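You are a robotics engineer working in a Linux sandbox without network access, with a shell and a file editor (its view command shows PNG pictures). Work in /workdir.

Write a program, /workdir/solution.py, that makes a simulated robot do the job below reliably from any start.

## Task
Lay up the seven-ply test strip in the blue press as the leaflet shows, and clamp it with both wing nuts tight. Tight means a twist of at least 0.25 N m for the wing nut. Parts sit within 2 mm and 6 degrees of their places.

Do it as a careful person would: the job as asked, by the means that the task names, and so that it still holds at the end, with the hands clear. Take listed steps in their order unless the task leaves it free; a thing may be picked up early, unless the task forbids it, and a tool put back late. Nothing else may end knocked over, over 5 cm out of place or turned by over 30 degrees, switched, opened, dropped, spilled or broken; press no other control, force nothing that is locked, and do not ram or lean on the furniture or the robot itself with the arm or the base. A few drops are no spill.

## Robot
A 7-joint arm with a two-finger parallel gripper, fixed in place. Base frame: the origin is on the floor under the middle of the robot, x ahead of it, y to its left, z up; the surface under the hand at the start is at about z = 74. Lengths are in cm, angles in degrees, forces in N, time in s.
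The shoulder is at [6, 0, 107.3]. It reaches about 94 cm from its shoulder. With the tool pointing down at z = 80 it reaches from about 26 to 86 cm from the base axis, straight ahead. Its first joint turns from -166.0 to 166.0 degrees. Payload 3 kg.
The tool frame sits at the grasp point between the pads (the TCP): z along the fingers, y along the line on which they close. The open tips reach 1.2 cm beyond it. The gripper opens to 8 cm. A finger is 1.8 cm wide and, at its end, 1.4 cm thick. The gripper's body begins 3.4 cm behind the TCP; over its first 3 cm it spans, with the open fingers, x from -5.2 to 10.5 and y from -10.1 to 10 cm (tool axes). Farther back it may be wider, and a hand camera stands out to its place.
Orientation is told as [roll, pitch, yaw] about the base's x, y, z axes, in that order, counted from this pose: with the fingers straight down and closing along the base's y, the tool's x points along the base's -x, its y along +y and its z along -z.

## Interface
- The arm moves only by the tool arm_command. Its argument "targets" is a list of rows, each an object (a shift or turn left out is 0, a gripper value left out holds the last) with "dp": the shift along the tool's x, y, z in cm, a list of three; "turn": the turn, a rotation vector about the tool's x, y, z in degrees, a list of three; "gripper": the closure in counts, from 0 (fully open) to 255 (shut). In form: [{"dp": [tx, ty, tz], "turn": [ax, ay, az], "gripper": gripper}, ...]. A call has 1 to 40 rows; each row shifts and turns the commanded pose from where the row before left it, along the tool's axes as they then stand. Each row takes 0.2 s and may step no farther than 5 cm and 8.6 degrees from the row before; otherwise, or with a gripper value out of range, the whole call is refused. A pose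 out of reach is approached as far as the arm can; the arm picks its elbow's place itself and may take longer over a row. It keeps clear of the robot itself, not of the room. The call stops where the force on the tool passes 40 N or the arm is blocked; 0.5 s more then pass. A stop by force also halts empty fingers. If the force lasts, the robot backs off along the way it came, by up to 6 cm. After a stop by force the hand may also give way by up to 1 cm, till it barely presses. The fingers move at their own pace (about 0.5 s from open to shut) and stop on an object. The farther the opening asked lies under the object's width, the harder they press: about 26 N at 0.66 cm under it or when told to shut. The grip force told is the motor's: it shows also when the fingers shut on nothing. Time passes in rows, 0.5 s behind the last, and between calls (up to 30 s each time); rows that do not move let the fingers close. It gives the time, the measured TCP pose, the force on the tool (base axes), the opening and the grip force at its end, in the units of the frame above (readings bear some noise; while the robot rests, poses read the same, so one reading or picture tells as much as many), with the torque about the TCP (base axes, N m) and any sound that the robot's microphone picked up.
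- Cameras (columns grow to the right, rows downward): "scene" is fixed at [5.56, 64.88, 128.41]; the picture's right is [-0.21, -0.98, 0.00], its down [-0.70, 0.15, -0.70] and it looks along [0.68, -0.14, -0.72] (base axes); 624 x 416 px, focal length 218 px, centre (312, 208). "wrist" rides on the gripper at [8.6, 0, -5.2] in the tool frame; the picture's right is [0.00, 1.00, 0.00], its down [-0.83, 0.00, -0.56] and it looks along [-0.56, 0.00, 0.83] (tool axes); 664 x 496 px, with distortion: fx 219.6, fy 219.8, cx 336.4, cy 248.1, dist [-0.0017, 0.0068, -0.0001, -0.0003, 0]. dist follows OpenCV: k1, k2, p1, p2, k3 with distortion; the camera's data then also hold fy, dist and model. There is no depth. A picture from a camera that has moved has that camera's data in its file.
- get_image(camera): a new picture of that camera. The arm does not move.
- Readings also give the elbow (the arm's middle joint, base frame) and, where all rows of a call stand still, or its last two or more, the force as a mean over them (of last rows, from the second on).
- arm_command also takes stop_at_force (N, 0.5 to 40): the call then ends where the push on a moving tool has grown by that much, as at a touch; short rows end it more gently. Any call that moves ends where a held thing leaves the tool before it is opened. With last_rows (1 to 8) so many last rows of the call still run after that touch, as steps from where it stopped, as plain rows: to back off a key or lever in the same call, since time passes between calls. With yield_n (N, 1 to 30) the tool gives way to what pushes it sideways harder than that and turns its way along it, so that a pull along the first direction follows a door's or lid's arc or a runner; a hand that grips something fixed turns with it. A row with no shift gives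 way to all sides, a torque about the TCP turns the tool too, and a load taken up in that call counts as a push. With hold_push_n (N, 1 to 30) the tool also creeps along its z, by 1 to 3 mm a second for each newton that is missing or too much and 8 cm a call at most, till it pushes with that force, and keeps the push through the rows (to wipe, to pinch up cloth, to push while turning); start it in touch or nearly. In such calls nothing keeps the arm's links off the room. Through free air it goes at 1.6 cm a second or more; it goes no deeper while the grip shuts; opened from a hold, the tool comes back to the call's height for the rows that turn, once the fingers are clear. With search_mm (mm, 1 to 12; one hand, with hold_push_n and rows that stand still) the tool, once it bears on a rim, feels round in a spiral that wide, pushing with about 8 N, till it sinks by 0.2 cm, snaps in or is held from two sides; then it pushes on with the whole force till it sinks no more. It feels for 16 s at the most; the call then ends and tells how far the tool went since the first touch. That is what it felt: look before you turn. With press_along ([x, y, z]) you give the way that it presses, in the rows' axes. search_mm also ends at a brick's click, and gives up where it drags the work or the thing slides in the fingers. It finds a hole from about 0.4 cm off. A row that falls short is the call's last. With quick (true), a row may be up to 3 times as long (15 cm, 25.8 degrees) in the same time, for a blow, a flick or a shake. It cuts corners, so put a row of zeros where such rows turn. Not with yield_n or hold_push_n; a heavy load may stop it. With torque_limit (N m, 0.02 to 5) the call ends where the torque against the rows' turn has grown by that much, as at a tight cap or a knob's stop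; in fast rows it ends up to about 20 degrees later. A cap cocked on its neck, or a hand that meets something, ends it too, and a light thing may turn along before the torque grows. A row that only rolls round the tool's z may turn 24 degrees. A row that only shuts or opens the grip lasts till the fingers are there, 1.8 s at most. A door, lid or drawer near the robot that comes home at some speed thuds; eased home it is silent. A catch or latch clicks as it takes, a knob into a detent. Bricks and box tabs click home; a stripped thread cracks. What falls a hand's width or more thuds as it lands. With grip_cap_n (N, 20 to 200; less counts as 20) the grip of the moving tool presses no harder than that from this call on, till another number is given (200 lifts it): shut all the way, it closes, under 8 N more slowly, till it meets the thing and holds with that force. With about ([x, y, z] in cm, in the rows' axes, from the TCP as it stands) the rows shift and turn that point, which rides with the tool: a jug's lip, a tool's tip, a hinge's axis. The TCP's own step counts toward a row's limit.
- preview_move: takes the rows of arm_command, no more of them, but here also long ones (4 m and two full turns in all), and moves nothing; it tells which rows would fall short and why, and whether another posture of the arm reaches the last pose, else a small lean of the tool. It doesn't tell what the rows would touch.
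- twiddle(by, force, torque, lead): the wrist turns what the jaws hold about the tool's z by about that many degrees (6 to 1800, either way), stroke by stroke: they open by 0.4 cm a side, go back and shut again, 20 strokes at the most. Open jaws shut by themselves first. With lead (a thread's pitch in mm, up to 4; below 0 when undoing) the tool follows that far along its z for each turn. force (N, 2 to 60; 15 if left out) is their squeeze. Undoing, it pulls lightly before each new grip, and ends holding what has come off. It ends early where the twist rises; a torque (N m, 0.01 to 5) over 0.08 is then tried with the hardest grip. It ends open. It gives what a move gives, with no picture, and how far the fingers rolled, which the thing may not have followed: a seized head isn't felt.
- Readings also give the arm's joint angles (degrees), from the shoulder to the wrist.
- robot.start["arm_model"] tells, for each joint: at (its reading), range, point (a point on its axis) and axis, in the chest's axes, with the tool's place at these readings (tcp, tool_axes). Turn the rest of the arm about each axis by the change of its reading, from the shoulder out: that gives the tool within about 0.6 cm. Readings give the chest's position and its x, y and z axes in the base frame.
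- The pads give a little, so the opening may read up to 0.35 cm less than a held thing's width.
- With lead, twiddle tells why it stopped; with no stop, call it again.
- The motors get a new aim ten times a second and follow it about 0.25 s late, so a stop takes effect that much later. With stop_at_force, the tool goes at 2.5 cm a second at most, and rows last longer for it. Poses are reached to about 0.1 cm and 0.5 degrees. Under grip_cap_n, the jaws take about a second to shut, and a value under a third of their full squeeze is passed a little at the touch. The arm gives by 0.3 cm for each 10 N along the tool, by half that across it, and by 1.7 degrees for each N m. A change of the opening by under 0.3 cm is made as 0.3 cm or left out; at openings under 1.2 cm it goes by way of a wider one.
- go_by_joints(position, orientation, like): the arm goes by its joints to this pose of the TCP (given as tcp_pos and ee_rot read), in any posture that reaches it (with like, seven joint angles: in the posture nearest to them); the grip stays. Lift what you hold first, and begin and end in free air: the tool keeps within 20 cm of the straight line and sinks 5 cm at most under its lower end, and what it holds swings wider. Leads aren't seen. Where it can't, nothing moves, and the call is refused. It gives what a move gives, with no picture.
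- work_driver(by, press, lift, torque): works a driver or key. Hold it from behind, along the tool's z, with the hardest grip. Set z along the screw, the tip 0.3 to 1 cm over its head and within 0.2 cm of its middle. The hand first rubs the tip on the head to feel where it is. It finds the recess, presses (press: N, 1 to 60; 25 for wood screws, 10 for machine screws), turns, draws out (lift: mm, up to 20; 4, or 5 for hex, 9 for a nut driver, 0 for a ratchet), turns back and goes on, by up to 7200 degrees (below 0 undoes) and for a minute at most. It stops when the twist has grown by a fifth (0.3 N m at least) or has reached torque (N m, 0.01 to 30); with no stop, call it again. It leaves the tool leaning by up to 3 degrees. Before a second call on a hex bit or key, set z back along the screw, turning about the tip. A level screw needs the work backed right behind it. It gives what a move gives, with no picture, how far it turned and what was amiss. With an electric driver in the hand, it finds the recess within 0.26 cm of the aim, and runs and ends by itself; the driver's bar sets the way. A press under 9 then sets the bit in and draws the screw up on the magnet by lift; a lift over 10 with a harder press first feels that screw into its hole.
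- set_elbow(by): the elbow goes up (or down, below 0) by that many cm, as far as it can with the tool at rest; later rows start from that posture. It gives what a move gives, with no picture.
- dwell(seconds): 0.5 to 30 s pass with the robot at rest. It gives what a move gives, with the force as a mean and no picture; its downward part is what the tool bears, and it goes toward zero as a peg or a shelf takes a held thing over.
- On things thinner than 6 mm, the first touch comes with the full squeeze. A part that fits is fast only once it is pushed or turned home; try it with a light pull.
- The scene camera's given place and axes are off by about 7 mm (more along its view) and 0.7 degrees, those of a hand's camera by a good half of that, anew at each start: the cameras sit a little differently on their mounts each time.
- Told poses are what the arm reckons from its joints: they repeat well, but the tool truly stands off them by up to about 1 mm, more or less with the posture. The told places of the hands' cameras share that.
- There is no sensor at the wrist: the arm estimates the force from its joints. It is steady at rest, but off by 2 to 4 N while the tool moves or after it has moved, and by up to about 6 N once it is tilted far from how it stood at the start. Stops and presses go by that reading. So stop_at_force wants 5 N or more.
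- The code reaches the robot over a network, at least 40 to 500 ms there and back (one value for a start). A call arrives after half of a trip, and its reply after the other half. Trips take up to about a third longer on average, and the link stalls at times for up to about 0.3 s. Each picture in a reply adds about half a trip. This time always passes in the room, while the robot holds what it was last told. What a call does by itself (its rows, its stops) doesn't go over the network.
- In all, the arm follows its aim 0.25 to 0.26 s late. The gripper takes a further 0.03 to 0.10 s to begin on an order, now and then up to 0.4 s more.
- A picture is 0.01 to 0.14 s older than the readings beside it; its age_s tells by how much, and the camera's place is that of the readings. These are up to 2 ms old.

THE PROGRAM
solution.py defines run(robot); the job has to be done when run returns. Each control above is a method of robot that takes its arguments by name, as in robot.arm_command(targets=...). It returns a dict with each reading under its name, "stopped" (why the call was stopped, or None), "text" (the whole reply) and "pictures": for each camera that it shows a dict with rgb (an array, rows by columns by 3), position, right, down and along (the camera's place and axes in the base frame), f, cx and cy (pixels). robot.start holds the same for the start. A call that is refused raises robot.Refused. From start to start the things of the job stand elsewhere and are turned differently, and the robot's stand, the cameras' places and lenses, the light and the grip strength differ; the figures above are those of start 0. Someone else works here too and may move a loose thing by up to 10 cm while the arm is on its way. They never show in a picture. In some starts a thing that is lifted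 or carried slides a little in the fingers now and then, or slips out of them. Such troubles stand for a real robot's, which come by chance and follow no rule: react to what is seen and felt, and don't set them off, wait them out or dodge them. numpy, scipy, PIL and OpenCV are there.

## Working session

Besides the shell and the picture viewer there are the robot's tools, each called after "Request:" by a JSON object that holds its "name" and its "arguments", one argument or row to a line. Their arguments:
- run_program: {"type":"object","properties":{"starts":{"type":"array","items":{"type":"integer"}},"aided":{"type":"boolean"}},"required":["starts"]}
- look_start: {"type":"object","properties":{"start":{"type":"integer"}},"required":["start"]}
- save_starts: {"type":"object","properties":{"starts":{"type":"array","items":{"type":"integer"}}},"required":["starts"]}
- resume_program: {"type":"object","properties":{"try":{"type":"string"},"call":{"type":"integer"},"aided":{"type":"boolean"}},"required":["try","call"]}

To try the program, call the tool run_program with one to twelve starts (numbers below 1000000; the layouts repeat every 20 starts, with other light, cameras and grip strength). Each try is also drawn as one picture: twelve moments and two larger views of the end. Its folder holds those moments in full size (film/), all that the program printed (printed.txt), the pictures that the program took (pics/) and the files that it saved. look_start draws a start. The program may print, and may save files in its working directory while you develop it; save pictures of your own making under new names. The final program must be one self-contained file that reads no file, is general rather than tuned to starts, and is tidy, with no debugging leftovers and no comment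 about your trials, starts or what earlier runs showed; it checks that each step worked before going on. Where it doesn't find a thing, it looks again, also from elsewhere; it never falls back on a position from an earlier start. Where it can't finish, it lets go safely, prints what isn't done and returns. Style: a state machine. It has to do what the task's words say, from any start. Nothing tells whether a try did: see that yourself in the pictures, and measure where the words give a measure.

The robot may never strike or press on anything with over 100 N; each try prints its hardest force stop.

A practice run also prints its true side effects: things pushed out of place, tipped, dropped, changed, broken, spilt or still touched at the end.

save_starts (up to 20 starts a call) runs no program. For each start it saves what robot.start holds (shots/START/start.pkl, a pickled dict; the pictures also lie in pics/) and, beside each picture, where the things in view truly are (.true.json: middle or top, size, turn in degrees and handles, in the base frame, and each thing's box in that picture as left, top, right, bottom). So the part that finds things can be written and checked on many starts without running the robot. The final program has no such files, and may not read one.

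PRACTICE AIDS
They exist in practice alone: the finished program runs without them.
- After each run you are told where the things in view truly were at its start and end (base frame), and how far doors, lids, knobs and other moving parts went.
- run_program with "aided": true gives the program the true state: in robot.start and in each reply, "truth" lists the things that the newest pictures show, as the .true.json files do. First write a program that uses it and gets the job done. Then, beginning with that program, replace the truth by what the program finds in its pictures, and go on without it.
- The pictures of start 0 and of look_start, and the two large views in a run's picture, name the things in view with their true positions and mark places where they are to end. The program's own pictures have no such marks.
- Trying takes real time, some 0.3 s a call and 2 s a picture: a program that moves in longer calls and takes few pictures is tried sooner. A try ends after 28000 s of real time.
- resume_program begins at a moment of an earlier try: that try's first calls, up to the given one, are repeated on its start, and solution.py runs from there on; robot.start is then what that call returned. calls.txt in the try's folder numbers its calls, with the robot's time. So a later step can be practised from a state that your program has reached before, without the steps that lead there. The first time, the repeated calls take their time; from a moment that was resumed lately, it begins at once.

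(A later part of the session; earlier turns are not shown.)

Request:
{"name": "run_program", "arguments": {
  "starts": [452,453,454,455,456,457,458,459,460,461]
}}

```text
start 452: the program ran to its end; ended at 1349 s after 721 calls; force stops 0; side effects: none; picture: runs/068_start452/film.png
truly, at the start (base frame, cm): face veneer middle [53.5, 7.6, 75.9], turned -49.0 degrees; crossband middle [3.2, 62.7, 76.0], turned -49.0 degrees; crossband middle [9.5, 56.0, 76.0], turned -47.0 degrees; crossband middle [15.8, 49.3, 76.0], turned -48.0 degrees; core veneer middle [59.5, 13.2, 75.9], turned -47.0 degrees; crossband middle [9.3, 68.4, 76.0], turned -44.0 degrees; crossband middle [15.6, 61.6, 76.0], turned -46.0 degrees; crossband middle [21.8, 54.9, 76.0], turned -47.0 degrees; core veneer middle [71.8, 24.1, 75.9], turned -48.0 degrees; crossband middle [15.3, 74.0, 76.0], turned -49.0 degrees; crossband middle [21.6, 67.3, 76.0], turned -48.0 degrees; crossband middle [27.9, 60.6, 76.0], turned -45.0 degrees; face veneer middle [65.5, 18.8, 75.9], turned -48.0 degrees; pressure plate middle [36.2, 26.3, 74.5], turned -49.0 degrees; clamp beam middle [38.5, 36.2, 75.5], turned -44.0 degrees; thick washer middle [25.9, 82.7, 75.8], turned -24.0 degrees
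truly, at the end (base frame, cm): face veneer middle [45.7, 44.2, 75.9], turned -45.0 degrees; crossband middle [40.6, 49.2, 76.9], turned -45.0 degrees; crossband middle [45.6, 44.3, 76.3], turned -45.0 degrees; crossband middle [40.6, 49.2, 76.3], turned -45.0 degrees; crossband middle [40.6, 49.2, 77.6], turned -45.0 degrees; crossband middle [45.6, 44.3, 76.9], turned -45.0 degrees; crossband middle [50.6, 39.2, 76.3], turned 135.0 degrees; core veneer middle [45.6, 44.1, 77.2], turned -45.0 degrees; crossband middle [50.6, 39.2, 77.5], turned 135.0 degrees; crossband middle [45.6, 44.3, 77.6], turned -45.0 degrees; crossband middle [50.7, 39.2, 76.9], turned -45.0 degrees; face veneer middle [45.6, 44.2, 77.9], turned -45.0 degrees; pressure plate middle [45.7, 44.2, 78.5], turned -45.0 degrees; clamp beam middle [45.7, 44.2, 80.5], turned -45.0 degrees; thick washer middle [55.4, 34.4, 82.2], turned -70.0 degrees; thick washer middle [35.9, 54.0, 82.3], turned 48.0 degrees
Done: the strip is clamped, with twists of 0.57 and 0.72 N m.

start 453: the program ran to its end; ended at 1449 s after 745 calls; force stops 0; side effects: none; picture: runs/068_start453/film.png
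truly, at the start (base frame, cm): face veneer middle [61.8, -1.9, 75.9], turned -64.0 degrees; crossband middle [3.1, 54.0, 76.0], turned -51.0 degrees; crossband middle [9.2, 47.1, 76.0], turned -49.0 degrees; crossband middle [15.3, 40.2, 76.0], turned -50.0 degrees; core veneer middle [69.1, 1.9, 75.9], turned -63.0 degrees; crossband middle [9.4, 59.5, 76.0], turned -46.0 degrees; crossband middle [15.4, 52.6, 76.0], turned -48.0 degrees; crossband middle [21.5, 45.7, 76.0], turned -49.0 degrees; core veneer middle [83.8, 9.1, 75.9], turned -64.0 degrees; crossband middle [15.6, 65.0, 76.0], turned -51.0 degrees; crossband middle [21.7, 58.1, 76.0], turned -50.0 degrees; crossband middle [27.7, 51.2, 76.0], turned -47.0 degrees; face veneer middle [76.3, 5.7, 75.9], turned -64.0 degrees; pressure plate middle [41.3, 13.8, 74.5], turned -39.0 degrees; clamp beam middle [40.0, 28.1, 75.5], turned -42.0 degrees; thick washer middle [20.3, 74.0, 75.8], turned -32.0 degrees
truly, at the end (base frame, cm): face veneer middle [49.2, 33.6, 75.9], turned -45.0 degrees; crossband middle [44.1, 38.6, 76.9], turned -45.0 degrees; crossband middle [44.2, 38.6, 76.3], turned -45.0 degrees; core veneer middle [49.1, 33.6, 76.6], turned -45.0 degrees; crossband middle [44.1, 38.6, 77.6], turned -45.0 degrees; crossband middle [49.1, 33.7, 76.9], turned -45.0 degrees; crossband middle [54.2, 28.6, 76.3], turned 135.0 degrees; core veneer middle [49.1, 33.6, 77.2], turned -45.0 degrees; crossband middle [54.2, 28.6, 77.6], turned 134.0 degrees; crossband middle [49.1, 33.6, 77.6], turned -45.0 degrees; crossband middle [54.2, 28.6, 76.9], turned 135.0 degrees; face veneer middle [49.1, 33.6, 77.9], turned -45.0 degrees; pressure plate middle [49.1, 33.6, 78.5], turned -45.0 degrees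; clamp beam middle [49.2, 33.6, 80.5], turned -45.0 degrees; thick washer middle [59.0, 23.9, 82.2], turned -76.0 degrees; thick washer middle [39.5, 43.3, 82.2], turned -47.0 degrees
Done: the strip is clamped, with twists of 0.65 and 0.62 N m.

start 454: the program ran to its end; ended at 1717 s after 741 calls; force stops 0; side effects: none; picture: runs/068_start454/film.png
truly, at the start (base frame, cm): face veneer middle [55.0, 4.4, 75.9], turned -51.0 degrees; crossband middle [-1.0, 55.9, 76.0], turned -43.0 degrees; crossband middle [6.0, 50.0, 76.0], turned -40.0 degrees; crossband middle [13.0, 44.1, 76.0], turned -41.0 degrees; core veneer middle [61.2, 9.7, 75.9], turned -49.0 degrees; crossband middle [4.3, 62.3, 76.0], turned -38.0 degrees; crossband middle [11.4, 56.3, 76.0], turned -40.0 degrees; crossband middle [18.4, 50.4, 76.0], turned -40.0 degrees; core veneer middle [73.8, 20.2, 75.9], turned -50.0 degrees; crossband middle [9.7, 68.6, 76.0], turned -43.0 degrees; crossband middle [16.7, 62.7, 76.0], turned -42.0 degrees; crossband middle [23.8, 56.8, 76.0], turned -39.0 degrees; face veneer middle [67.4, 15.2, 75.9], turned -50.0 degrees; pressure plate middle [29.7, 22.5, 74.5], turned -51.0 degrees; clamp beam middle [35.7, 28.4, 75.5], turned 131.0 degrees; thick washer middle [20.0, 74.0, 75.8], turned -45.0 degrees
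truly, at the end (base frame, cm): face veneer middle [42.1, 40.7, 75.9], turned -45.0 degrees; crossband middle [37.1, 45.7, 76.9], turned -45.0 degrees; crossband middle [42.1, 40.7, 76.3], turned -45.0 degrees; crossband middle [37.1, 45.7, 76.3], turned -45.0 degrees; core veneer middle [42.1, 40.7, 76.6], turned -45.0 degrees; crossband middle [37.1, 45.7, 77.6], turned -45.0 degrees; crossband middle [42.0, 40.7, 76.9], turned -45.0 degrees; core veneer middle [42.1, 40.7, 77.2], turned -45.0 degrees; crossband middle [42.0, 40.7, 77.6], turned -45.0 degrees; face veneer middle [42.1, 40.7, 77.9], turned -45.0 degrees; pressure plate middle [42.1, 40.7, 78.5], turned -45.0 degrees; clamp beam middle [42.1, 40.7, 80.5], turned 135.0 degrees; thick washer middle [32.3, 50.4, 82.2], turned -60.0 degrees; wing nut middle [32.3, 50.4, 83.7], turned 47.0 degrees; wing nut middle [51.8, 30.9, 83.7], turned 56.0 degrees; wide stick board middle [11.4, 56.3, 74.9], turned -40.0 degrees
Setback: the move was stopped: stopped in row 7: the held thing left the tool; the commanded pose is now the measured one.
Setback: the move was stopped: stopped in row 5: the held thing left the tool; the commanded pose is now the measured one.
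Done: the strip is clamped, with twists of 0.56 and 0.60 N m.

start 455: the program ran to its end; ended at 1540 s after 785 calls; force stops 0; side effects: none; picture: runs/068_start455/film.png
truly, at the start (base frame, cm): face veneer middle [61.2, 8.3, 75.9], turned -55.0 degrees; crossband middle [-0.2, 60.2, 76.0], turned -47.0 degrees; crossband middle [6.4, 53.8, 76.0], turned -44.0 degrees; crossband middle [13.0, 47.4, 76.0], turned -45.0 degrees; core veneer middle [67.8, 13.1, 75.9], turned -54.0 degrees; crossband middle [5.5, 66.2, 76.0], turned -42.0 degrees; crossband middle [12.1, 59.7, 76.0], turned -44.0 degrees; crossband middle [18.7, 53.3, 76.0], turned -44.0 degrees; core veneer middle [81.2, 22.6, 75.9], turned -55.0 degrees; crossband middle [11.3, 72.1, 76.0], turned -47.0 degrees; crossband middle [17.9, 65.7, 76.0], turned -46.0 degrees; crossband middle [24.5, 59.3, 76.0], turned -43.0 degrees; face veneer middle [74.4, 18.1, 75.9], turned -55.0 degrees; pressure plate middle [26.9, 30.1, 74.5], turned 136.0 degrees; clamp beam middle [33.7, 37.6, 75.5], turned -46.0 degrees; thick washer middle [15.9, 78.1, 75.8], turned -45.0 degrees
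truly, at the end (base frame, cm): face veneer middle [42.2, 40.7, 75.9], turned -45.0 degrees; crossband middle [37.1, 45.7, 76.9], turned -45.0 degrees; crossband middle [42.0, 40.8, 76.3], turned -45.0 degrees; crossband middle [37.1, 45.7, 76.3], turned -45.0 degrees; core veneer middle [42.1, 40.6, 76.6], turned -45.0 degrees; crossband middle [37.1, 45.7, 77.6], turned -45.0 degrees; crossband middle [42.0, 40.8, 76.9], turned -45.0 degrees; crossband middle [47.1, 35.7, 76.3], turned 135.0 degrees; crossband middle [47.1, 35.7, 77.5], turned 135.0 degrees; crossband middle [42.0, 40.8, 77.6], turned -45.0 degrees; crossband middle [47.1, 35.7, 76.9], turned -45.0 degrees; face veneer middle [42.1, 40.6, 77.9], turned -45.0 degrees; pressure plate middle [42.1, 40.6, 78.5], turned 135.0 degrees; clamp beam middle [42.1, 40.7, 80.5], turned -45.0 degrees; thick washer middle [32.4, 50.4, 82.2], turned -60.0 degrees; wing nut middle [32.3, 50.4, 83.7], turned -129.0 degrees
Setback: the pressure plate is not where it was.
Setback: something is in the way of the fingers.
Done: the strip is clamped, with twists of 0.62 and 0.74 N m.

start 456: the program ran to its end; ended at 1624 s after 784 calls; force stops 0; side effects: none; picture: runs/068_start456/film.png
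truly, at the start (base frame, cm): face veneer middle [53.4, -46.5, 75.9], turned -102.0 degrees; crossband middle [48.0, 31.0, 76.0], turned -90.0 degrees; crossband middle [48.4, 21.8, 76.0], turned -88.0 degrees; crossband middle [48.8, 12.6, 76.0], turned -89.0 degrees; core veneer middle [61.4, -47.9, 75.9], turned -100.0 degrees; crossband middle [56.3, 31.3, 76.0], turned -85.0 degrees; crossband middle [56.7, 22.1, 76.0], turned -87.0 degrees; crossband middle [57.1, 12.9, 76.0], turned -87.0 degrees; core veneer middle [77.5, -51.1, 75.9], turned -101.0 degrees; crossband middle [64.6, 31.7, 76.0], turned -90.0 degrees; crossband middle [65.0, 22.5, 76.0], turned -89.0 degrees; crossband middle [65.4, 13.3, 76.0], turned -86.0 degrees; face veneer middle [69.5, -49.3, 75.9], turned -101.0 degrees; pressure plate middle [49.2, -14.3, 74.5], turned -79.0 degrees; clamp beam middle [58.1, -10.7, 75.5], turned -89.0 degrees; thick washer middle [75.9, 27.4, 75.8], turned -94.0 degrees
truly, at the end (base frame, cm): face veneer middle [68.6, -16.0, 75.9], turned -90.0 degrees; crossband middle [68.6, -23.1, 76.3], turned 90.0 degrees; crossband middle [68.5, -8.9, 76.3], turned -90.0 degrees; core veneer middle [68.5, -16.0, 76.6], turned -90.0 degrees; crossband middle [68.5, -23.1, 76.9], turned 90.0 degrees; crossband middle [68.6, -15.9, 76.9], turned -90.0 degrees; core veneer middle [68.5, -16.1, 77.2], turned -90.0 degrees; crossband middle [68.5, -23.1, 77.6], turned 90.0 degrees; crossband middle [68.5, -8.9, 77.6], turned -90.0 degrees; face veneer middle [68.6, -16.0, 77.9], turned -90.0 degrees; pressure plate middle [68.5, -16.1, 78.5], turned -90.0 degrees; clamp beam middle [68.5, -16.1, 80.5], turned -90.0 degrees; thick washer middle [68.5, -2.2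, 82.2], turned -121.0 degrees; wing nut middle [68.5, -29.8, 83.7], turned 172.0 degrees; wing nut middle [68.5, -2.2, 83.7], turned -149.0 degrees; nut board middle [75.3, 17.5, 74.8], turned -94.0 degrees
Setback: the core veneer is not where it was.
Setback: the clamp beam has been moved.
Done: the strip is clamped, with twists of 0.71 and 0.64 N m.

start 457: the program ran to its end; ended at 1456 s after 686 calls; force stops 0; side effects: none; picture: runs/068_start457/film.png
truly, at the start (base frame, cm): face veneer middle [29.1, -38.3, 75.9], turned -92.0 degrees; crossband middle [28.3, 36.4, 76.0], turned -85.0 degrees; crossband middle [29.5, 27.3, 76.0], turned -83.0 degrees; crossband middle [30.7, 18.2, 76.0], turned -84.0 degrees; core veneer middle [37.3, -38.3, 75.9], turned -90.0 degrees; crossband middle [36.6, 37.5, 76.0], turned -80.0 degrees; crossband middle [37.8, 28.4, 76.0], turned -82.0 degrees; crossband middle [38.9, 19.2, 76.0], turned -82.0 degrees; core veneer middle [53.7, -38.7, 75.9], turned -91.0 degrees; crossband middle [44.8, 38.6, 76.0], turned -85.0 degrees; crossband middle [46.0, 29.4, 76.0], turned -84.0 degrees; crossband middle [47.2, 20.3, 76.0], turned -81.0 degrees; face veneer middle [45.5, -38.3, 75.9], turned -91.0 degrees; pressure plate middle [29.6, -0.4, 74.5], turned 78.0 degrees; clamp beam middle [38.4, -6.6, 75.5], turned -89.0 degrees; thick washer middle [65.6, 39.3, 75.8], turned -94.0 degrees
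truly, at the end (base frame, cm): crossband middle [48.5, -13.1, 76.3], turned 90.0 degrees; crossband middle [48.5, -13.1, 77.5], turned 90.0 degrees; crossband middle [48.5, -13.1, 76.9], turned 90.0 degrees; pressure plate middle [48.5, -6.1, 78.5], turned 90.0 degrees; clamp beam middle [48.5, -6.0, 80.5], turned -90.0 degrees; thick washer middle [48.5, -19.8, 82.2], turned -153.0 degrees; wing nut middle [48.5, -19.8, 83.7], turned -6.0 degrees; wing nut middle [48.5, 7.8, 83.8], turned -174.0 degrees; leaflet middle [74.1, -14.3, 87.3], turned -84.0 degrees; long stick board middle [41.4, -38.5, 74.9], turned -91.0 degrees
Done: the strip is clamped, with twists of 0.64 and 0.66 N m.

start 458: the program ran to its end; ended at 1470 s after 725 calls; force stops 0; side effects: none; picture: runs/068_start458/film.png
truly, at the start (base frame, cm): face veneer middle [46.4, -26.8, 75.9], turned -95.0 degrees; crossband middle [35.4, 53.5, 76.0], turned -91.0 degrees; crossband middle [35.6, 44.3, 76.0], turned -88.0 degrees; crossband middle [35.9, 35.1, 76.0], turned -90.0 degrees; core veneer middle [54.6, -27.3, 75.9], turned -93.0 degrees; crossband middle [43.7, 53.7, 76.0], turned -86.0 degrees; crossband middle [43.9, 44.5, 76.0], turned -88.0 degrees; crossband middle [44.2, 35.3, 76.0], turned -88.0 degrees; core veneer middle [70.9, -28.6, 75.9], turned -94.0 degrees; crossband middle [52.0, 53.9, 76.0], turned -91.0 degrees; crossband middle [52.2, 44.7, 76.0], turned -90.0 degrees; crossband middle [52.5, 35.5, 76.0], turned -87.0 degrees; face veneer middle [62.8, -27.7, 75.9], turned -94.0 degrees; pressure plate middle [33.5, 6.8, 74.5], turned -87.0 degrees; clamp beam middle [42.6, 5.1, 75.5], turned -88.0 degrees; thick washer middle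 [60.0, 58.4, 75.8], turned -88.0 degrees
truly, at the end (base frame, cm): face veneer middle [53.5, 9.1, 75.9], turned -90.0 degrees; crossband middle [53.5, 1.9, 76.9], turned 90.0 degrees; crossband middle [53.6, 1.9, 76.3], turned 90.0 degrees; crossband middle [53.6, 16.1, 76.3], turned -90.0 degrees; core veneer middle [53.5, 9.0, 76.6], turned -90.0 degrees; crossband middle [53.5, 9.1, 77.6], turned -90.0 degrees; crossband middle [53.5, 16.1, 76.9], turned -90.0 degrees; crossband middle [53.5, 9.1, 76.3], turned -90.0 degrees; core veneer middle [53.5, 9.0, 77.2], turned -90.0 degrees; crossband middle [53.5, 1.9, 77.6], turned 90.0 degrees; crossband middle [53.5, 16.1, 77.5], turned -90.0 degrees; crossband middle [53.5, 9.1, 76.9], turned -90.0 degrees; face veneer middle [53.5, 9.0, 77.9], turned -90.0 degrees; pressure plate middle [53.5, 9.0, 78.5], turned -90.0 degrees; clamp beam middle [53.5, 9.0, 80.5], turned -90.0 degrees; thick washer middle [53.5, -4.8, 82.2], turned -152.0 degrees
Setback: the move was stopped: stopped in row 6: the held thing left the tool; the commanded pose is now the measured one.
Done: the strip is clamped, with twists of 0.75 and 0.92 N m.

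start 459: the program ran to its end; ended at 1526 s after 706 calls; force stops 0; side effects: none; picture: runs/068_start459/film.png
truly, at the start (base frame, cm): face veneer middle [69.1, -6.8, 75.9], turned -24.0 degrees; crossband middle [3.6, 52.5, 76.0], turned -49.0 degrees; crossband middle [10.0, 45.9, 76.0], turned -46.0 degrees; crossband middle [16.4, 39.3, 76.0], turned -47.0 degrees; core veneer middle [72.3, 0.7, 75.9], turned -23.0 degrees; crossband middle [9.6, 58.3, 76.0], turned -44.0 degrees; crossband middle [16.0, 51.7, 76.0], turned -46.0 degrees; crossband middle [22.4, 45.0, 76.0], turned -46.0 degrees; core veneer middle [78.9, 15.8, 75.9], turned -24.0 degrees; crossband middle [15.6, 64.0, 76.0], turned -49.0 degrees; crossband middle [22.0, 57.4, 76.0], turned -48.0 degrees; crossband middle [28.4, 50.8, 76.0], turned -45.0 degrees; face veneer middle [75.4, 8.4, 75.9], turned -24.0 degrees; pressure plate middle [35.4, 19.5, 74.5], turned -39.0 degrees; clamp beam middle [39.8, 27.2, 75.5], turned -44.0 degrees; thick washer middle [23.2, 70.4, 75.8], turned -44.0 degrees
truly, at the end (base frame, cm): pressure plate middle [49.2, 33.6, 78.5], turned -45.0 degrees; clamp beam middle [49.3, 33.6, 80.5], turned -45.0 degrees; thick washer middle [39.4, 43.4, 82.2], turned -59.0 degrees; wing nut middle [39.4, 43.3, 83.7], turned -168.0 degrees; leaflet middle [65.0, 54.0, 87.3], turned -43.0 degrees; nut board middle [30.3, 63.4, 74.8], turned -44.0 degrees; wide stick board middle [16.0, 51.7, 74.9], turned -46.0 degrees
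Done: the strip is clamped, with twists of 0.61 and 0.79 N m.

start 460: the program ran to its end; ended at 1653 s after 784 calls; force stops 0; side effects: none; picture: runs/068_start460/film.png
truly, at the start (base frame, cm): face veneer middle [66.5, -4.2, 75.9], turned -51.0 degrees; crossband middle [10.3, 50.8, 76.0], turned -43.0 degrees; crossband middle [17.2, 44.8, 76.0], turned -41.0 degrees; crossband middle [24.2, 38.8, 76.0], turned -42.0 degrees; core veneer middle [72.7, 1.1, 75.9], turned -49.0 degrees; crossband middle [15.7, 57.1, 76.0], turned -38.0 degrees; crossband middle [22.6, 51.1, 76.0], turned -40.0 degrees; crossband middle [29.6, 45.0, 76.0], turned -41.0 degrees; core veneer middle [85.3, 11.6, 75.9], turned -50.0 degrees; crossband middle [21.1, 63.3, 76.0], turned -43.0 degrees; crossband middle [28.1, 57.3, 76.0], turned -42.0 degrees; crossband middle [35.0, 51.3, 76.0], turned -39.0 degrees; face veneer middle [78.8, 6.6, 75.9], turned -50.0 degrees; pressure plate middle [42.3, 21.0, 74.5], turned -39.0 degrees; clamp beam middle [45.4, 28.3, 75.5], turned -45.0 degrees; thick washer middle [28.2, 73.4, 75.8], turned -33.0 degrees
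truly, at the end (base frame, cm): face veneer middle [56.3, 33.6, 75.9], turned -45.0 degrees; crossband middle [56.2, 33.7, 76.3], turned -45.0 degrees; crossband middle [51.3, 38.6, 76.3], turned -45.0 degrees; core veneer middle [56.3, 33.5, 76.6], turned -45.0 degrees; crossband middle [56.2, 33.7, 76.9], turned -45.0 degrees; core veneer middle [56.3, 33.5, 77.2], turned -45.0 degrees; face veneer middle [56.3, 33.5, 77.9], turned -45.0 degrees; pressure plate middle [56.2, 33.6, 78.5], turned -45.0 degrees; clamp beam middle [56.3, 33.5, 80.5], turned -45.0 degrees; thick washer middle [46.4, 43.4, 82.2], turned -49.0 degrees; wing nut middle [66.0, 23.8, 83.7], turned 128.0 degrees; wing nut middle [46.5, 43.3, 83.7], turned 132.0 degrees; wide stick board middle [22.6, 51.1, 74.9], turned -41.0 degrees; nut board middle [36.5, 67.9, 74.8], turned -33.0 degrees; leaflet middle [83.3, 48.6, 87.3], turned -42.0 degrees
Setback: the move was stopped: stopped in row 6: the held thing left the tool; the commanded pose is now the measured one.
Setback: the move was stopped: stopped in row 6: the held thing left the tool; the commanded pose is now the measured one.
Done: the strip is clamped, with twists of 1.01 and 0.69 N m.

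start 461: the program ran to its end; ended at 1573 s after 831 calls; force stops 0; side effects: none; picture: runs/068_start461/film.png
truly, at the start (base frame, cm): face veneer middle [66.9, -2.8, 75.9], turned -34.0 degrees; crossband middle [6.0, 58.8, 76.0], turned -52.0 degrees; crossband middle [12.0, 51.8, 76.0], turned -50.0 degrees; crossband middle [18.0, 44.8, 76.0], turned -51.0 degrees; core veneer middle [71.3, 4.1, 75.9], turned -32.0 degrees; crossband middle [12.4, 64.2, 76.0], turned -47.0 degrees; crossband middle [18.3, 57.2, 76.0], turned -49.0 degrees; crossband middle [24.3, 50.2, 76.0], turned -49.0 degrees; core veneer middle [80.3, 17.8, 75.9], turned -33.0 degrees; crossband middle [18.7, 69.6, 76.0], turned -52.0 degrees; crossband middle [24.6, 62.6, 76.0], turned -51.0 degrees; crossband middle [30.6, 55.6, 76.0], turned -48.0 degrees; face veneer middle [75.6, 11.1, 75.9], turned -33.0 degrees; pressure plate middle [40.2, 23.2, 74.5], turned -44.0 degrees; clamp beam middle [45.9, 29.2, 75.5], turned -50.0 degrees; thick washer middle [25.3, 76.9, 75.8], turned -44.0 degrees
truly, at the end (base frame, cm): pressure plate middle [52.7, 37.2, 78.5], turned -45.0 degrees; clamp beam middle [52.6, 37.1, 80.5], turned -45.0 degrees; thick washer middle [42.9, 46.9, 82.2], turned -58.0 degrees; wing nut middle [42.9, 46.9, 83.7], turned 19.0 degrees; wing nut middle [62.4, 27.4, 83.7], turned -111.0 degrees; nut board middle [32.5, 70.0, 74.8], turned -44.0 degrees; wide stick board middle [18.3, 57.2, 74.9], turned -49.0 degrees; leaflet middle [74.7, 50.5, 87.3], turned -46.0 degrees
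Setback: the move was stopped: stopped in row 6: the held thing left the tool; the commanded pose is now the measured one.
Setback: the pressure plate does not lie right.
Setback: the move was stopped: stopped in row 5: the held thing left the tool; the commanded pose is now the measured one.
Done: the strip is clamped, with twists of 0.72 and 0.64 N m.
```

View /workdir/runs/068_start461/film.png

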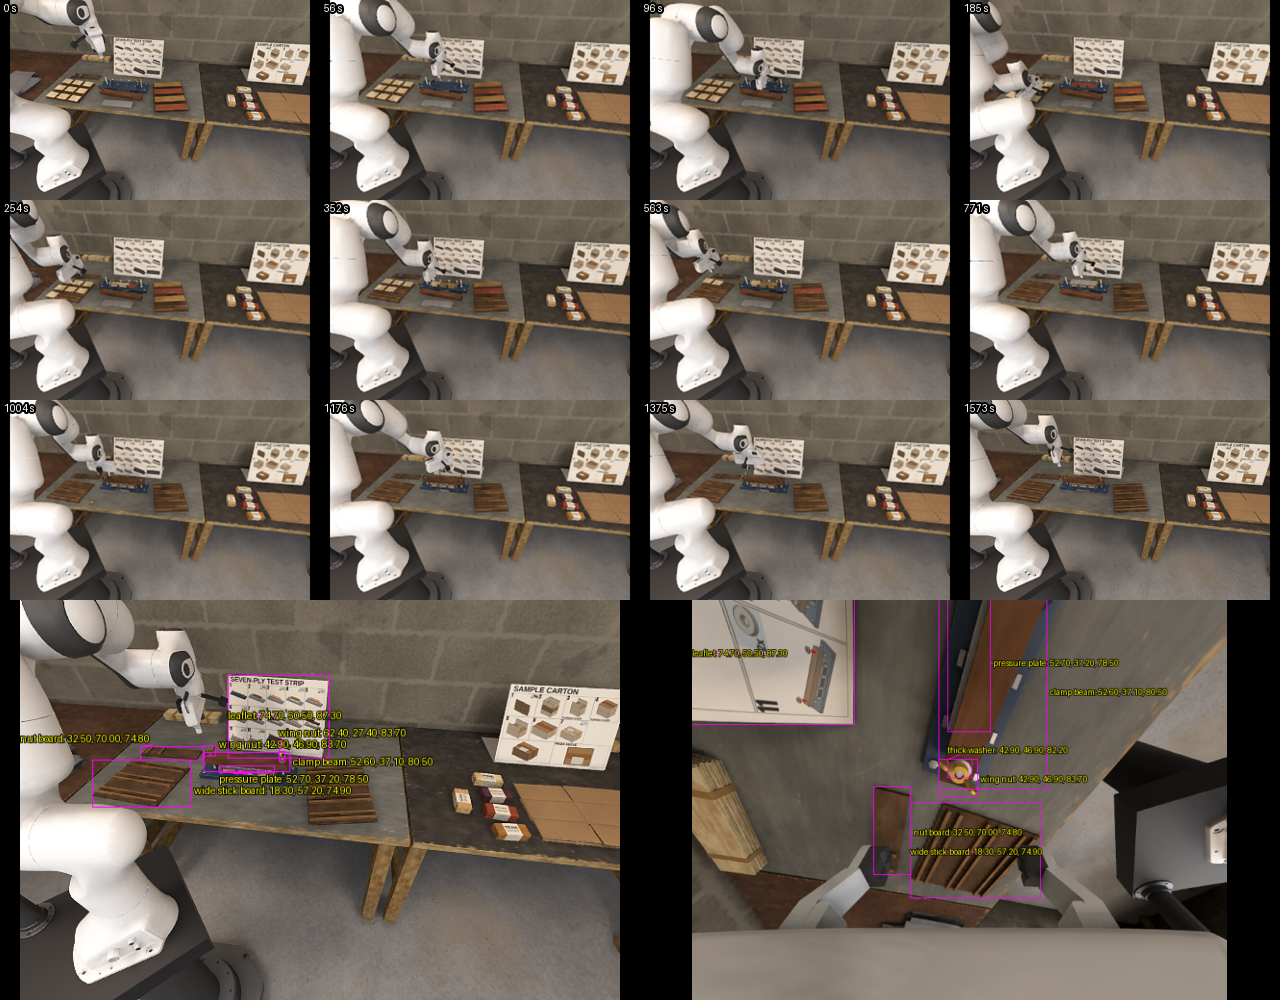

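```bash
cd /workdir && ls runs/068_start461 runs/068_start461/film; tail -3 runs/068_start461/calls.txt | cut -c1-200; cat chk.py | head -40
```

```text
runs/068_start461:
calls.txt
film
film.png
pics
printed.txt
solution.py

runs/068_start461/film:
00_0s.png
01_56s.png
02_96s.png
03_185s.png
04_254s.png
05_352s.png
06_563s.png
07_771s.png
08_1004s.png
09_1176s.png
10_1375s.png
11_1573s.png
829 1571.0 s arm_command
830 1572.2 s arm_command
831 1573.3 s arm_command
import dv
from dv import *
dv.log=lambda *a:None
# replay choices near the robot with the new rule
rows=pickle.load(open('swing.pkl','rb'))
for r in rows:
    m=norm(np.linspace(r[5],r[6],17)[:,[1,5]],axis=1).min()
    if m<6.5:
        j=Run(r[1]).job(r[2],r[3]); t=time.process_time()
        if r[3]=='park':
            g=j.planner.parking(j.part,j.grip); print(r[1],r[3],r[4],round(m,1),None if g is None else (g[:3,3]-j.goal[:3,3]).round(1),round(time.process_time()-t,1))
        else:
            g,c=j.planner.best_grip(j.part,j.step); print(r[1],r[3],r[4],round(m,1),round(c,1),g and round(tilt(j.part.pose@g.hold@DOWN)),round(time.process_time()-t,1))
```

Request:
{"name": "run_program", "arguments": {
  "starts": [462,463,464,465,466,467,468,469,470,471]
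}}

```text
start 462: the program ran to its end; ended at 1436 s after 757 calls; force stops 0; side effects: none; picture: runs/069_start462/film.png
truly, at the start (base frame, cm): face veneer middle [66.1, 3.9, 75.9], turned -49.0 degrees; crossband middle [9.0, 53.5, 76.0], turned -48.0 degrees; crossband middle [15.4, 47.0, 76.0], turned -45.0 degrees; crossband middle [21.9, 40.4, 76.0], turned -46.0 degrees; core veneer middle [72.1, 9.5, 75.9], turned -47.0 degrees; crossband middle [14.8, 59.3, 76.0], turned -43.0 degrees; crossband middle [21.3, 52.8, 76.0], turned -45.0 degrees; crossband middle [27.8, 46.3, 76.0], turned -45.0 degrees; core veneer middle [84.3, 20.4, 75.9], turned -48.0 degrees; crossband middle [20.7, 65.2, 76.0], turned -48.0 degrees; crossband middle [27.2, 58.7, 76.0], turned -47.0 degrees; crossband middle [33.7, 52.1, 76.0], turned -44.0 degrees; face veneer middle [78.0, 15.1, 75.9], turned -48.0 degrees; pressure plate middle [37.8, 25.7, 74.5], turned -48.0 degrees; clamp beam middle [47.1, 28.0, 75.5], turned -39.0 degrees; thick washer middle [22.5, 76.0, 75.8], turned -46.0 degrees
truly, at the end (base frame, cm): face veneer middle [52.7, 37.2, 75.9], turned -45.0 degrees; crossband middle [47.7, 42.2, 76.9], turned -45.0 degrees; crossband middle [52.6, 37.2, 76.3], turned -45.0 degrees; crossband middle [47.6, 42.1, 76.3], turned -45.0 degrees; crossband middle [57.7, 32.1, 76.9], turned 135.0 degrees; crossband middle [52.6, 37.2, 76.9], turned -45.0 degrees; crossband middle [57.7, 32.2, 76.3], turned 135.0 degrees; core veneer middle [52.7, 37.1, 77.2], turned -45.0 degrees; crossband middle [57.7, 32.2, 77.5], turned 135.0 degrees; crossband middle [52.6, 37.2, 77.6], turned -45.0 degrees; face veneer middle [52.7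, 37.2, 77.9], turned -45.0 degrees; pressure plate middle [52.7, 37.2, 78.5], turned -45.0 degrees; clamp beam middle [52.6, 37.2, 80.5], turned -45.0 degrees; thick washer middle [42.9, 46.9, 82.2], turned -66.0 degrees; wing nut middle [42.9, 46.9, 83.7], turned -118.0 degrees; wide stick board middle [21.3, 52.8, 74.9], turned -45.0 degrees
Done: the strip is clamped, with twists of 0.99 and 0.90 N m.

start 463: the program ran to its end; ended at 1438 s after 739 calls; force stops 0; side effects: none; picture: runs/069_start463/film.png
truly, at the start (base frame, cm): face veneer middle [42.3, -40.4, 75.9], turned -86.0 degrees; crossband middle [37.4, 39.7, 76.0], turned -90.0 degrees; crossband middle [37.7, 30.6, 76.0], turned -88.0 degrees; crossband middle [38.1, 21.4, 76.0], turned -89.0 degrees; core veneer middle [50.4, -39.5, 75.9], turned -84.0 degrees; crossband middle [45.7, 40.0, 76.0], turned -86.0 degrees; crossband middle [46.0, 30.9, 76.0], turned -87.0 degrees; crossband middle [46.4, 21.7, 76.0], turned -88.0 degrees; core veneer middle [66.8, -38.1, 75.9], turned -85.0 degrees; crossband middle [54.0, 40.3, 76.0], turned -90.0 degrees; crossband middle [54.3, 31.1, 76.0], turned -89.0 degrees; crossband middle [54.6, 22.0, 76.0], turned -86.0 degrees; face veneer middle [58.6, -38.6, 75.9], turned -85.0 degrees; pressure plate middle [41.3, 1.5, 74.5], turned -90.0 degrees; clamp beam middle [49.2, -2.4, 75.5], turned -89.0 degrees; thick washer middle [77.3, 39.3, 75.8], turned -84.0 degrees
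truly, at the end (base frame, cm): face veneer middle [58.5, -6.0, 75.9], turned -90.0 degrees; core veneer middle [58.5, -6.0, 76.6], turned -90.0 degrees; crossband middle [58.5, -13.1, 77.5], turned 90.0 degrees; crossband middle [58.5, -13.1, 76.9], turned 90.0 degrees; face veneer middle [58.5, -6.0, 77.9], turned -90.0 degrees; pressure plate middle [58.5, -5.9, 78.5], turned -90.0 degrees; clamp beam middle [58.5, -6.0, 80.5], turned -90.0 degrees; thick washer middle [58.5, -19.8, 82.2], turned -146.0 degrees; thick washer middle [58.5, 7.8, 82.3], turned -116.0 degrees; wing nut middle [58.5, -19.8, 83.7], turned -13.0 degrees; wing nut middle [58.5, 7.8, 83.8], turned -166.0 degrees; long stick board middle [54.5, -39.2, 74.9], turned -85.0 degrees; leaflet middle [85.9, -7.5, 87.3], turned -79.0 degrees
Done: the strip is clamped, with twists of 0.57 and 0.60 N m.

start 464: the program ran to its end; ended at 1650 s after 799 calls; force stops 0; side effects: none; picture: runs/069_start464/film.png
truly, at the start (base frame, cm): face veneer middle [66.5, 7.9, 75.9], turned -62.0 degrees; crossband middle [11.0, 62.1, 76.0], turned -51.0 degrees; crossband middle [17.1, 55.2, 76.0], turned -49.0 degrees; crossband middle [23.2, 48.3, 76.0], turned -50.0 degrees; core veneer middle [73.6, 12.0, 75.9], turned -60.0 degrees; crossband middle [17.3, 67.6, 76.0], turned -46.0 degrees; crossband middle [23.4, 60.7, 76.0], turned -48.0 degrees; crossband middle [29.4, 53.7, 76.0], turned -49.0 degrees; core veneer middle [88.0, 19.9, 75.9], turned -61.0 degrees; crossband middle [23.5, 73.0, 76.0], turned -51.0 degrees; crossband middle [29.6, 66.1, 76.0], turned -50.0 degrees; crossband middle [35.7, 59.2, 76.0], turned -47.0 degrees; face veneer middle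 [80.7, 16.2, 75.9], turned -61.0 degrees; pressure plate middle [36.4, 33.4, 74.5], turned -41.0 degrees; clamp beam middle [49.1, 33.1, 75.5], turned -51.0 degrees; thick washer middle [29.9, 82.2, 75.8], turned -40.0 degrees
truly, at the end (base frame, cm): face veneer middle [56.3, 40.7, 75.9], turned -45.0 degrees; core veneer middle [56.3, 40.7, 76.6], turned -45.0 degrees; crossband middle [61.3, 35.7, 77.5], turned 135.0 degrees; crossband middle [56.2, 40.8, 77.5], turned -45.0 degrees; crossband middle [61.3, 35.7, 76.9], turned 135.0 degrees; face veneer middle [56.3, 40.6, 77.9], turned -45.0 degrees; pressure plate middle [56.3, 40.6, 78.5], turned -45.0 degrees; clamp beam middle [56.3, 40.7, 80.5], turned -45.0 degrees; thick washer middle [66.0, 30.9, 82.2], turned -87.0 degrees; thick washer middle [46.5, 50.4, 82.2], turned -56.0 degrees; wing nut middle [46.5, 50.4, 83.7], turned -155.0 degrees; wing nut middle [66.0, 30.9, 83.7], turned 49.0 degrees; long stick board middle [77.2, 14.0, 74.9], turned -61.0 degrees; leaflet middle [77.4, 62.0, 87.3], turned -46.0 degrees
Done: the strip is clamped, with twists of 0.59 and 0.79 N m.

start 465: the program ran to its end; ended at 1367 s after 697 calls; force stops 0; side effects: none; picture: runs/069_start465/film.png
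truly, at the start (base frame, cm): face veneer middle [41.6, -32.9, 75.9], turned -74.0 degrees; crossband middle [33.8, 57.6, 76.0], turned -91.0 degrees; crossband middle [34.1, 48.4, 76.0], turned -89.0 degrees; crossband middle [34.3, 39.2, 76.0], turned -90.0 degrees; core veneer middle [49.4, -30.4, 75.9], turned -72.0 degrees; crossband middle [42.1, 57.8, 76.0], turned -86.0 degrees; crossband middle [42.4, 48.6, 76.0], turned -88.0 degrees; crossband middle [42.6, 39.4, 76.0], turned -88.0 degrees; core veneer middle [65.1, -25.7, 75.9], turned -73.0 degrees; crossband middle [50.4, 58.0, 76.0], turned -91.0 degrees; crossband middle [50.7, 48.8, 76.0], turned -90.0 degrees; crossband middle [50.9, 39.6, 76.0], turned -87.0 degrees; face veneer middle [57.2, -27.8, 75.9], turned -73.0 degrees; pressure plate middle [34.0, 3.0, 74.5], turned -98.0 degrees; clamp beam middle [43.3, 8.5, 75.5], turned -88.0 degrees; thick washer middle [62.4, 58.7, 75.8], turned -93.0 degrees
truly, at the end (base frame, cm): face veneer middle [53.6, 8.9, 75.9], turned -90.0 degrees; crossband middle [53.6, 16.1, 76.3], turned -90.0 degrees; crossband middle [53.5, 9.1, 76.3], turned -90.0 degrees; pressure plate middle [53.5, 9.0, 78.5], turned -90.0 degrees; clamp beam middle [53.5, 8.9, 80.5], turned -90.0 degrees; thick washer middle [53.6, 22.8, 82.2], turned -120.0 degrees; wing nut middle [53.5, 22.8, 83.7], turned 155.0 degrees; wing nut middle [53.5, -4.8, 83.7], turned 109.0 degrees; leaflet middle [83.7, 9.9, 87.3], turned -99.0 degrees; nut board middle [61.9, 48.8, 74.8], turned -93.0 degrees; wide stick board middle [42.4, 48.6, 74.9], turned -88.0 degrees
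Done: the strip is clamped, with twists of 0.58 and 0.81 N m.

start 466: the program ran to its end; ended at 1431 s after 732 calls; force stops 0; side effects: none; picture: runs/069_start466/film.png
truly, at the start (base frame, cm): face veneer middle [58.2, 3.5, 75.9], turned -71.0 degrees; crossband middle [-1.4, 59.3, 76.0], turned -52.0 degrees; crossband middle [4.7, 52.4, 76.0], turned -49.0 degrees; crossband middle [10.7, 45.4, 76.0], turned -50.0 degrees; core veneer middle [65.9, 6.4, 75.9], turned -69.0 degrees; crossband middle [4.9, 64.7, 76.0], turned -47.0 degrees; crossband middle [10.9, 57.8, 76.0], turned -49.0 degrees; crossband middle [17.0, 50.8, 76.0], turned -49.0 degrees; core veneer middle [81.3, 12.0, 75.9], turned -70.0 degrees; crossband middle [11.2, 70.2, 76.0], turned -52.0 degrees; crossband middle [17.2, 63.2, 76.0], turned -51.0 degrees; crossband middle [23.2, 56.3, 76.0], turned -47.0 degrees; face veneer middle [73.5, 9.4, 75.9], turned -70.0 degrees; pressure plate middle [27.8, 27.4, 74.5], turned -48.0 degrees; clamp beam middle [39.9, 27.4, 75.5], turned -40.0 degrees; thick washer middle [25.8, 74.9, 75.8], turned -48.0 degrees
truly, at the end (base frame, cm): pressure plate middle [45.6, 37.2, 78.5], turned -45.0 degrees; clamp beam middle [45.6, 37.0, 80.5], turned -45.0 degrees; thick washer middle [35.9, 46.9, 82.2], turned -63.0 degrees; wing nut middle [35.9, 46.9, 83.7], turned 20.0 degrees; nut board middle [32.3, 67.5, 74.8], turned -48.0 degrees; leaflet middle [66.2, 58.0, 87.3], turned -49.0 degrees; wide stick board middle [10.9, 57.8, 74.9], turned -49.0 degrees
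Done: the strip is clamped, with twists of 0.74 and 0.70 N m.

start 467: the program ran to its end; ended at 1442 s after 711 calls; force stops 0; side effects: none; picture: runs/069_start467/film.png
truly, at the start (base frame, cm): face veneer middle [66.7, 2.0, 75.9], turned -38.0 degrees; crossband middle [2.1, 56.8, 76.0], turned -52.0 degrees; crossband middle [8.0, 49.7, 76.0], turned -50.0 degrees; crossband middle [14.0, 42.7, 76.0], turned -51.0 degrees; core veneer middle [71.6, 8.6, 75.9], turned -37.0 degrees; crossband middle [8.4, 62.1, 76.0], turned -47.0 degrees; crossband middle [14.4, 55.1, 76.0], turned -49.0 degrees; crossband middle [20.3, 48.1, 76.0], turned -50.0 degrees; core veneer middle [81.6, 21.6, 75.9], turned -38.0 degrees; crossband middle [14.7, 67.5, 76.0], turned -52.0 degrees; crossband middle [20.7, 60.5, 76.0], turned -51.0 degrees; crossband middle [26.6, 53.5, 76.0], turned -48.0 degrees; face veneer middle [76.4, 15.2, 75.9], turned -38.0 degrees; pressure plate middle [36.4, 18.2, 74.5], turned -42.0 degrees; clamp beam middle [35.8, 31.7, 75.5], turned -46.0 degrees; wing nut middle [-4.2, 63.3, 75.0], turned 37.0 degrees
truly, at the end (base frame, cm): face veneer middle [45.7, 37.1, 75.9], turned -45.0 degrees; crossband middle [40.6, 42.1, 76.9], turned -45.0 degrees; core veneer middle [45.6, 37.1, 76.6], turned -45.0 degrees; crossband middle [45.6, 37.2, 76.9], turned -45.0 degrees; core veneer middle [45.6, 37.1, 77.2], turned -45.0 degrees; crossband middle [45.5, 37.2, 77.6], turned -45.0 degrees; pressure plate middle [45.6, 37.1, 78.5], turned -45.0 degrees; clamp beam middle [45.6, 37.1, 80.5], turned -45.0 degrees; thick washer middle [35.9, 46.9, 82.2], turned -66.0 degrees; wing nut middle [35.9, 46.9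, 83.7], turned 41.0 degrees; wing nut middle [55.4, 27.4, 83.7], turned 90.0 degrees; wide stick board middle [14.4, 55.1, 74.9], turned -50.0 degrees; leaflet middle [65.3, 59.1, 87.3], turned -29.0 degrees; nut board middle [25.2, 72.4, 74.8], turned -52.0 degrees
Done: the strip is clamped, with twists of 0.61 and 0.70 N m.

start 468: the program ran to its end; ended at 1279 s after 739 calls; force stops 0; side effects: none; picture: runs/069_start468/film.png
truly, at the start (base frame, cm): face veneer middle [48.3, 11.8, 75.9], turned -57.0 degrees; crossband middle [-4.2, 60.2, 76.0], turned -45.0 degrees; crossband middle [2.6, 54.0, 76.0], turned -43.0 degrees; crossband middle [9.4, 47.7, 76.0], turned -44.0 degrees; core veneer middle [55.0, 16.5, 75.9], turned -55.0 degrees; crossband middle [1.4, 66.3, 76.0], turned -40.0 degrees; crossband middle [8.2, 60.1, 76.0], turned -42.0 degrees; crossband middle [15.0, 53.9, 76.0], turned -42.0 degrees; core veneer middle [68.7, 25.5, 75.9], turned -56.0 degrees; crossband middle [7.0, 72.4, 76.0], turned -45.0 degrees; crossband middle [13.8, 66.2, 76.0], turned -44.0 degrees; crossband middle [20.6, 60.0, 76.0], turned -41.0 degrees; face veneer middle [61.7, 21.2, 75.9], turned -56.0 degrees; pressure plate middle [25.4, 31.2, 74.5], turned 139.0 degrees; clamp beam middle [30.1, 36.4, 75.5], turned -44.0 degrees; wing nut middle [49.7, 51.2, 75.0], turned -140.0 degrees
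truly, at the end (base frame, cm): pressure plate middle [38.5, 44.2, 78.5], turned 135.0 degrees; clamp beam middle [38.6, 44.2, 80.5], turned -45.0 degrees; wing nut middle [25.7, 92.2, 75.0], turned 172.0 degrees; wing nut middle [28.8, 54.0, 84.6], turned 165.0 degrees; nut board middle [20.5, 72.3, 74.8], turned -46.0 degrees; taped trimmings bundle middle [36.8, 101.8, 75.6], turned -45.0 degrees; wide stick board middle [8.2, 60.1, 74.9], turned -42.0 degrees
Setback: the wing nut is not where it was.
Setback: no wing nut can be taken.
Setback: no wing nut can be taken.
Setback: no wing nut can be taken.
Setback: no wing nut can be taken.
Setback: no wing nut can be taken.
Setback: no wing nut can be taken.
Setback: no wing nut can be taken.
Setback: no wing nut can be taken.
Setback: no wing nut can be taken.
Setback: no wing nut can be taken.
Setback: no wing nut can be taken.
Setback: no wing nut can be taken.
Setback: no wing nut can be taken.
Setback: no wing nut can be taken.
Not done: wing nut 2, tightening the nuts.

start 469: the program ran to its end; ended at 1588 s after 834 calls; force stops 0; side effects: none; picture: runs/069_start469/film.png
truly, at the start (base frame, cm): face veneer middle [66.6, 7.5, 75.9], turned -52.0 degrees; crossband middle [1.7, 54.7, 76.0], turned -43.0 degrees; crossband middle [8.7, 48.7, 76.0], turned -41.0 degrees; crossband middle [15.7, 42.8, 76.0], turned -42.0 degrees; core veneer middle [72.9, 12.8, 75.9], turned -50.0 degrees; crossband middle [7.0, 61.0, 76.0], turned -38.0 degrees; crossband middle [14.0, 55.0, 76.0], turned -40.0 degrees; crossband middle [21.0, 49.1, 76.0], turned -40.0 degrees; core veneer middle [85.7, 23.0, 75.9], turned -51.0 degrees; crossband middle [12.4, 67.3, 76.0], turned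 -43.0 degrees; crossband middle [19.4, 61.4, 76.0], turned -42.0 degrees; crossband middle [26.4, 55.4, 76.0], turned -39.0 degrees; face veneer middle [79.2, 18.1, 75.9], turned -51.0 degrees; pressure plate middle [57.6, 40.0, 74.5], turned -51.0 degrees; clamp beam middle [34.1, 27.3, 75.5], turned -58.0 degrees; thick washer middle [16.7, 76.0, 75.8], turned -44.0 degrees
truly, at the end (base frame, cm): face veneer middle [45.6, 37.2, 75.9], turned -45.0 degrees; crossband middle [45.6, 37.2, 76.3], turned -45.0 degrees; crossband middle [40.6, 42.1, 76.3], turned -45.0 degrees; crossband middle [40.6, 42.1, 77.6], turned -45.0 degrees; core veneer middle [45.6, 37.2, 77.2], turned -45.0 degrees; crossband middle [45.5, 37.2, 77.6], turned -45.0 degrees; face veneer middle [45.6, 37.2, 77.9], turned -45.0 degrees; pressure plate middle [45.6, 37.2, 78.5], turned -45.0 degrees; clamp beam middle [45.6, 37.2, 80.5], turned -45.0 degrees; thick washer middle [35.8, 46.9, 82.2], turned -59.0 degrees; wing nut middle [35.9, 46.9, 83.7], turned -133.0 degrees; wing nut middle [55.4, 27.4, 83.7], turned -111.0 degrees; leaflet middle [62.2, 57.7, 87.3], turned -43.0 degrees; wide stick board middle [14.0, 55.0, 74.9], turned -40.0 degrees; nut board middle [23.9, 69.1, 74.8], turned -44.0 degrees
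Setback: the pressure plate does not go in.
Setback: the pressure plate does not go in.
Setback: the pressure plate does not go in.
Done: the strip is clamped, with twists of 0.63 and 0.71 N m.

start 470: the program ran to its end; ended at 1395 s after 725 calls; force stops 0; side effects: none; picture: runs/069_start470/film.png
truly, at the start (base frame, cm): face veneer middle [54.7, 11.0, 75.9], turned -57.0 degrees; crossband middle [-1.5, 64.4, 76.0], turned -41.0 degrees; crossband middle [5.7, 58.6, 76.0], turned -39.0 degrees; crossband middle [12.9, 52.8, 76.0], turned -40.0 degrees; core veneer middle [61.5, 15.6, 75.9], turned -56.0 degrees; crossband middle [3.7, 70.8, 76.0], turned -36.0 degrees; crossband middle [10.9, 65.1, 76.0], turned -38.0 degrees; crossband middle [18.1, 59.3, 76.0], turned -39.0 degrees; core veneer middle [75.3, 24.6, 75.9], turned -57.0 degrees; crossband middle [8.9, 77.3, 76.0], turned -41.0 degrees; crossband middle [16.1, 71.5, 76.0], turned -40.0 degrees; crossband middle [23.3, 65.8, 76.0], turned -37.0 degrees; face veneer middle [68.3, 20.3, 75.9], turned -57.0 degrees; pressure plate middle [30.5, 34.6, 74.5], turned -51.0 degrees; clamp beam middle [38.0, 37.8, 75.5], turned -45.0 degrees; long stick board middle [65.0, 17.8, 74.9], turned -57.0 degrees
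truly, at the end (base frame, cm): face veneer middle [45.7, 44.2, 75.9], turned -45.0 degrees; crossband middle [40.6, 49.2, 76.9], turned -45.0 degrees; crossband middle [45.5, 44.3, 76.3], turned -45.0 degrees; crossband middle [40.6, 49.2, 76.3], turned -45.0 degrees; core veneer middle [45.7, 44.2, 76.6], turned -45.0 degrees; crossband middle [45.6, 44.3, 76.9], turned -45.0 degrees; core veneer middle [45.7, 44.1, 77.2], turned -45.0 degrees; crossband middle [50.6, 39.2, 76.9], turned 135.0 degrees; face veneer middle [45.7, 44.2, 77.9], turned -45.0 degrees; pressure plate middle [45.7, 44.1, 78.5], turned -45.0 degrees; clamp beam middle [45.7, 44.1, 80.5], turned -45.0 degrees; thick washer middle [35.8, 53.9, 82.2], turned -62.0 degrees; wing nut middle [55.4, 34.4, 83.7], turned -111.0 degrees; wing nut middle [35.9, 53.9, 83.7], turned 57.0 degrees; nut board middle [24.7, 75.8, 74.8], turned -47.0 degrees; wide stick board middle [10.9, 65.1, 74.9], turned -39.0 degrees
Done: the strip is clamped, with twists of 0.60 and 0.61 N m.

start 471: the program ran to its end; ended at 1665 s after 722 calls; force stops 0; side effects: none; picture: runs/069_start471/film.png
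truly, at the start (base frame, cm): face veneer middle [58.5, -1.0, 75.9], turned -46.0 degrees; crossband middle [1.8, 54.3, 76.0], turned -49.0 degrees; crossband middle [8.1, 47.6, 76.0], turned -47.0 degrees; crossband middle [14.4, 40.9, 76.0], turned -48.0 degrees; core veneer middle [64.2, 4.8, 75.9], turned -44.0 degrees; crossband middle [7.9, 60.0, 76.0], turned -45.0 degrees; crossband middle [14.2, 53.3, 76.0], turned -46.0 degrees; crossband middle [20.4, 46.5, 76.0], turned -47.0 degrees; core veneer middle [75.9, 16.4, 75.9], turned -45.0 degrees; crossband middle [14.0, 65.7, 76.0], turned -49.0 degrees; crossband middle [20.2, 58.9, 76.0], turned -49.0 degrees; crossband middle [26.5, 52.2, 76.0], turned -45.0 degrees; face veneer middle [69.9, 10.8, 75.9], turned -45.0 degrees; pressure plate middle [40.2, 16.2, 74.5], turned -52.0 degrees; clamp beam middle [38.2, 29.2, 75.5], turned -46.0 degrees; thick washer middle [15.2, 77.3, 75.8], turned -37.0 degrees
truly, at the end (base frame, cm): face veneer middle [45.7, 37.1, 75.9], turned -45.0 degrees; crossband middle [40.6, 42.1, 76.9], turned -45.0 degrees; crossband middle [45.6, 37.2, 76.3], turned -45.0 degrees; core veneer middle [45.7, 37.1, 76.6], turned -45.0 degrees; crossband middle [40.6, 42.1, 77.6], turned -45.0 degrees; crossband middle [45.6, 37.2, 76.9], turned -45.0 degrees; core veneer middle [45.6, 37.1, 77.2], turned -45.0 degrees; crossband middle [45.5, 37.2, 77.5], turned -45.0 degrees; face veneer middle [45.7, 37.1, 77.9], turned -45.0 degrees; pressure plate middle [45.7, 37.1, 78.5], turned -45.0 degrees; clamp beam middle [45.6, 37.0, 80.5], turned -45.0 degrees; thick washer middle [35.9, 46.8, 82.2], turned -53.0 degrees; wing nut middle [35.9, 46.9, 83.7], turned 40.0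 degrees; wide stick board middle [14.2, 53.3, 74.9], turned -47.0 degrees; nut board middle [23.2, 71.3, 74.8], turned -37.0 degrees; leaflet middle [73.2, 49.3, 87.3], turned -26.0 degrees
Done: the strip is clamped, with twists of 0.65 and 0.70 N m.
```

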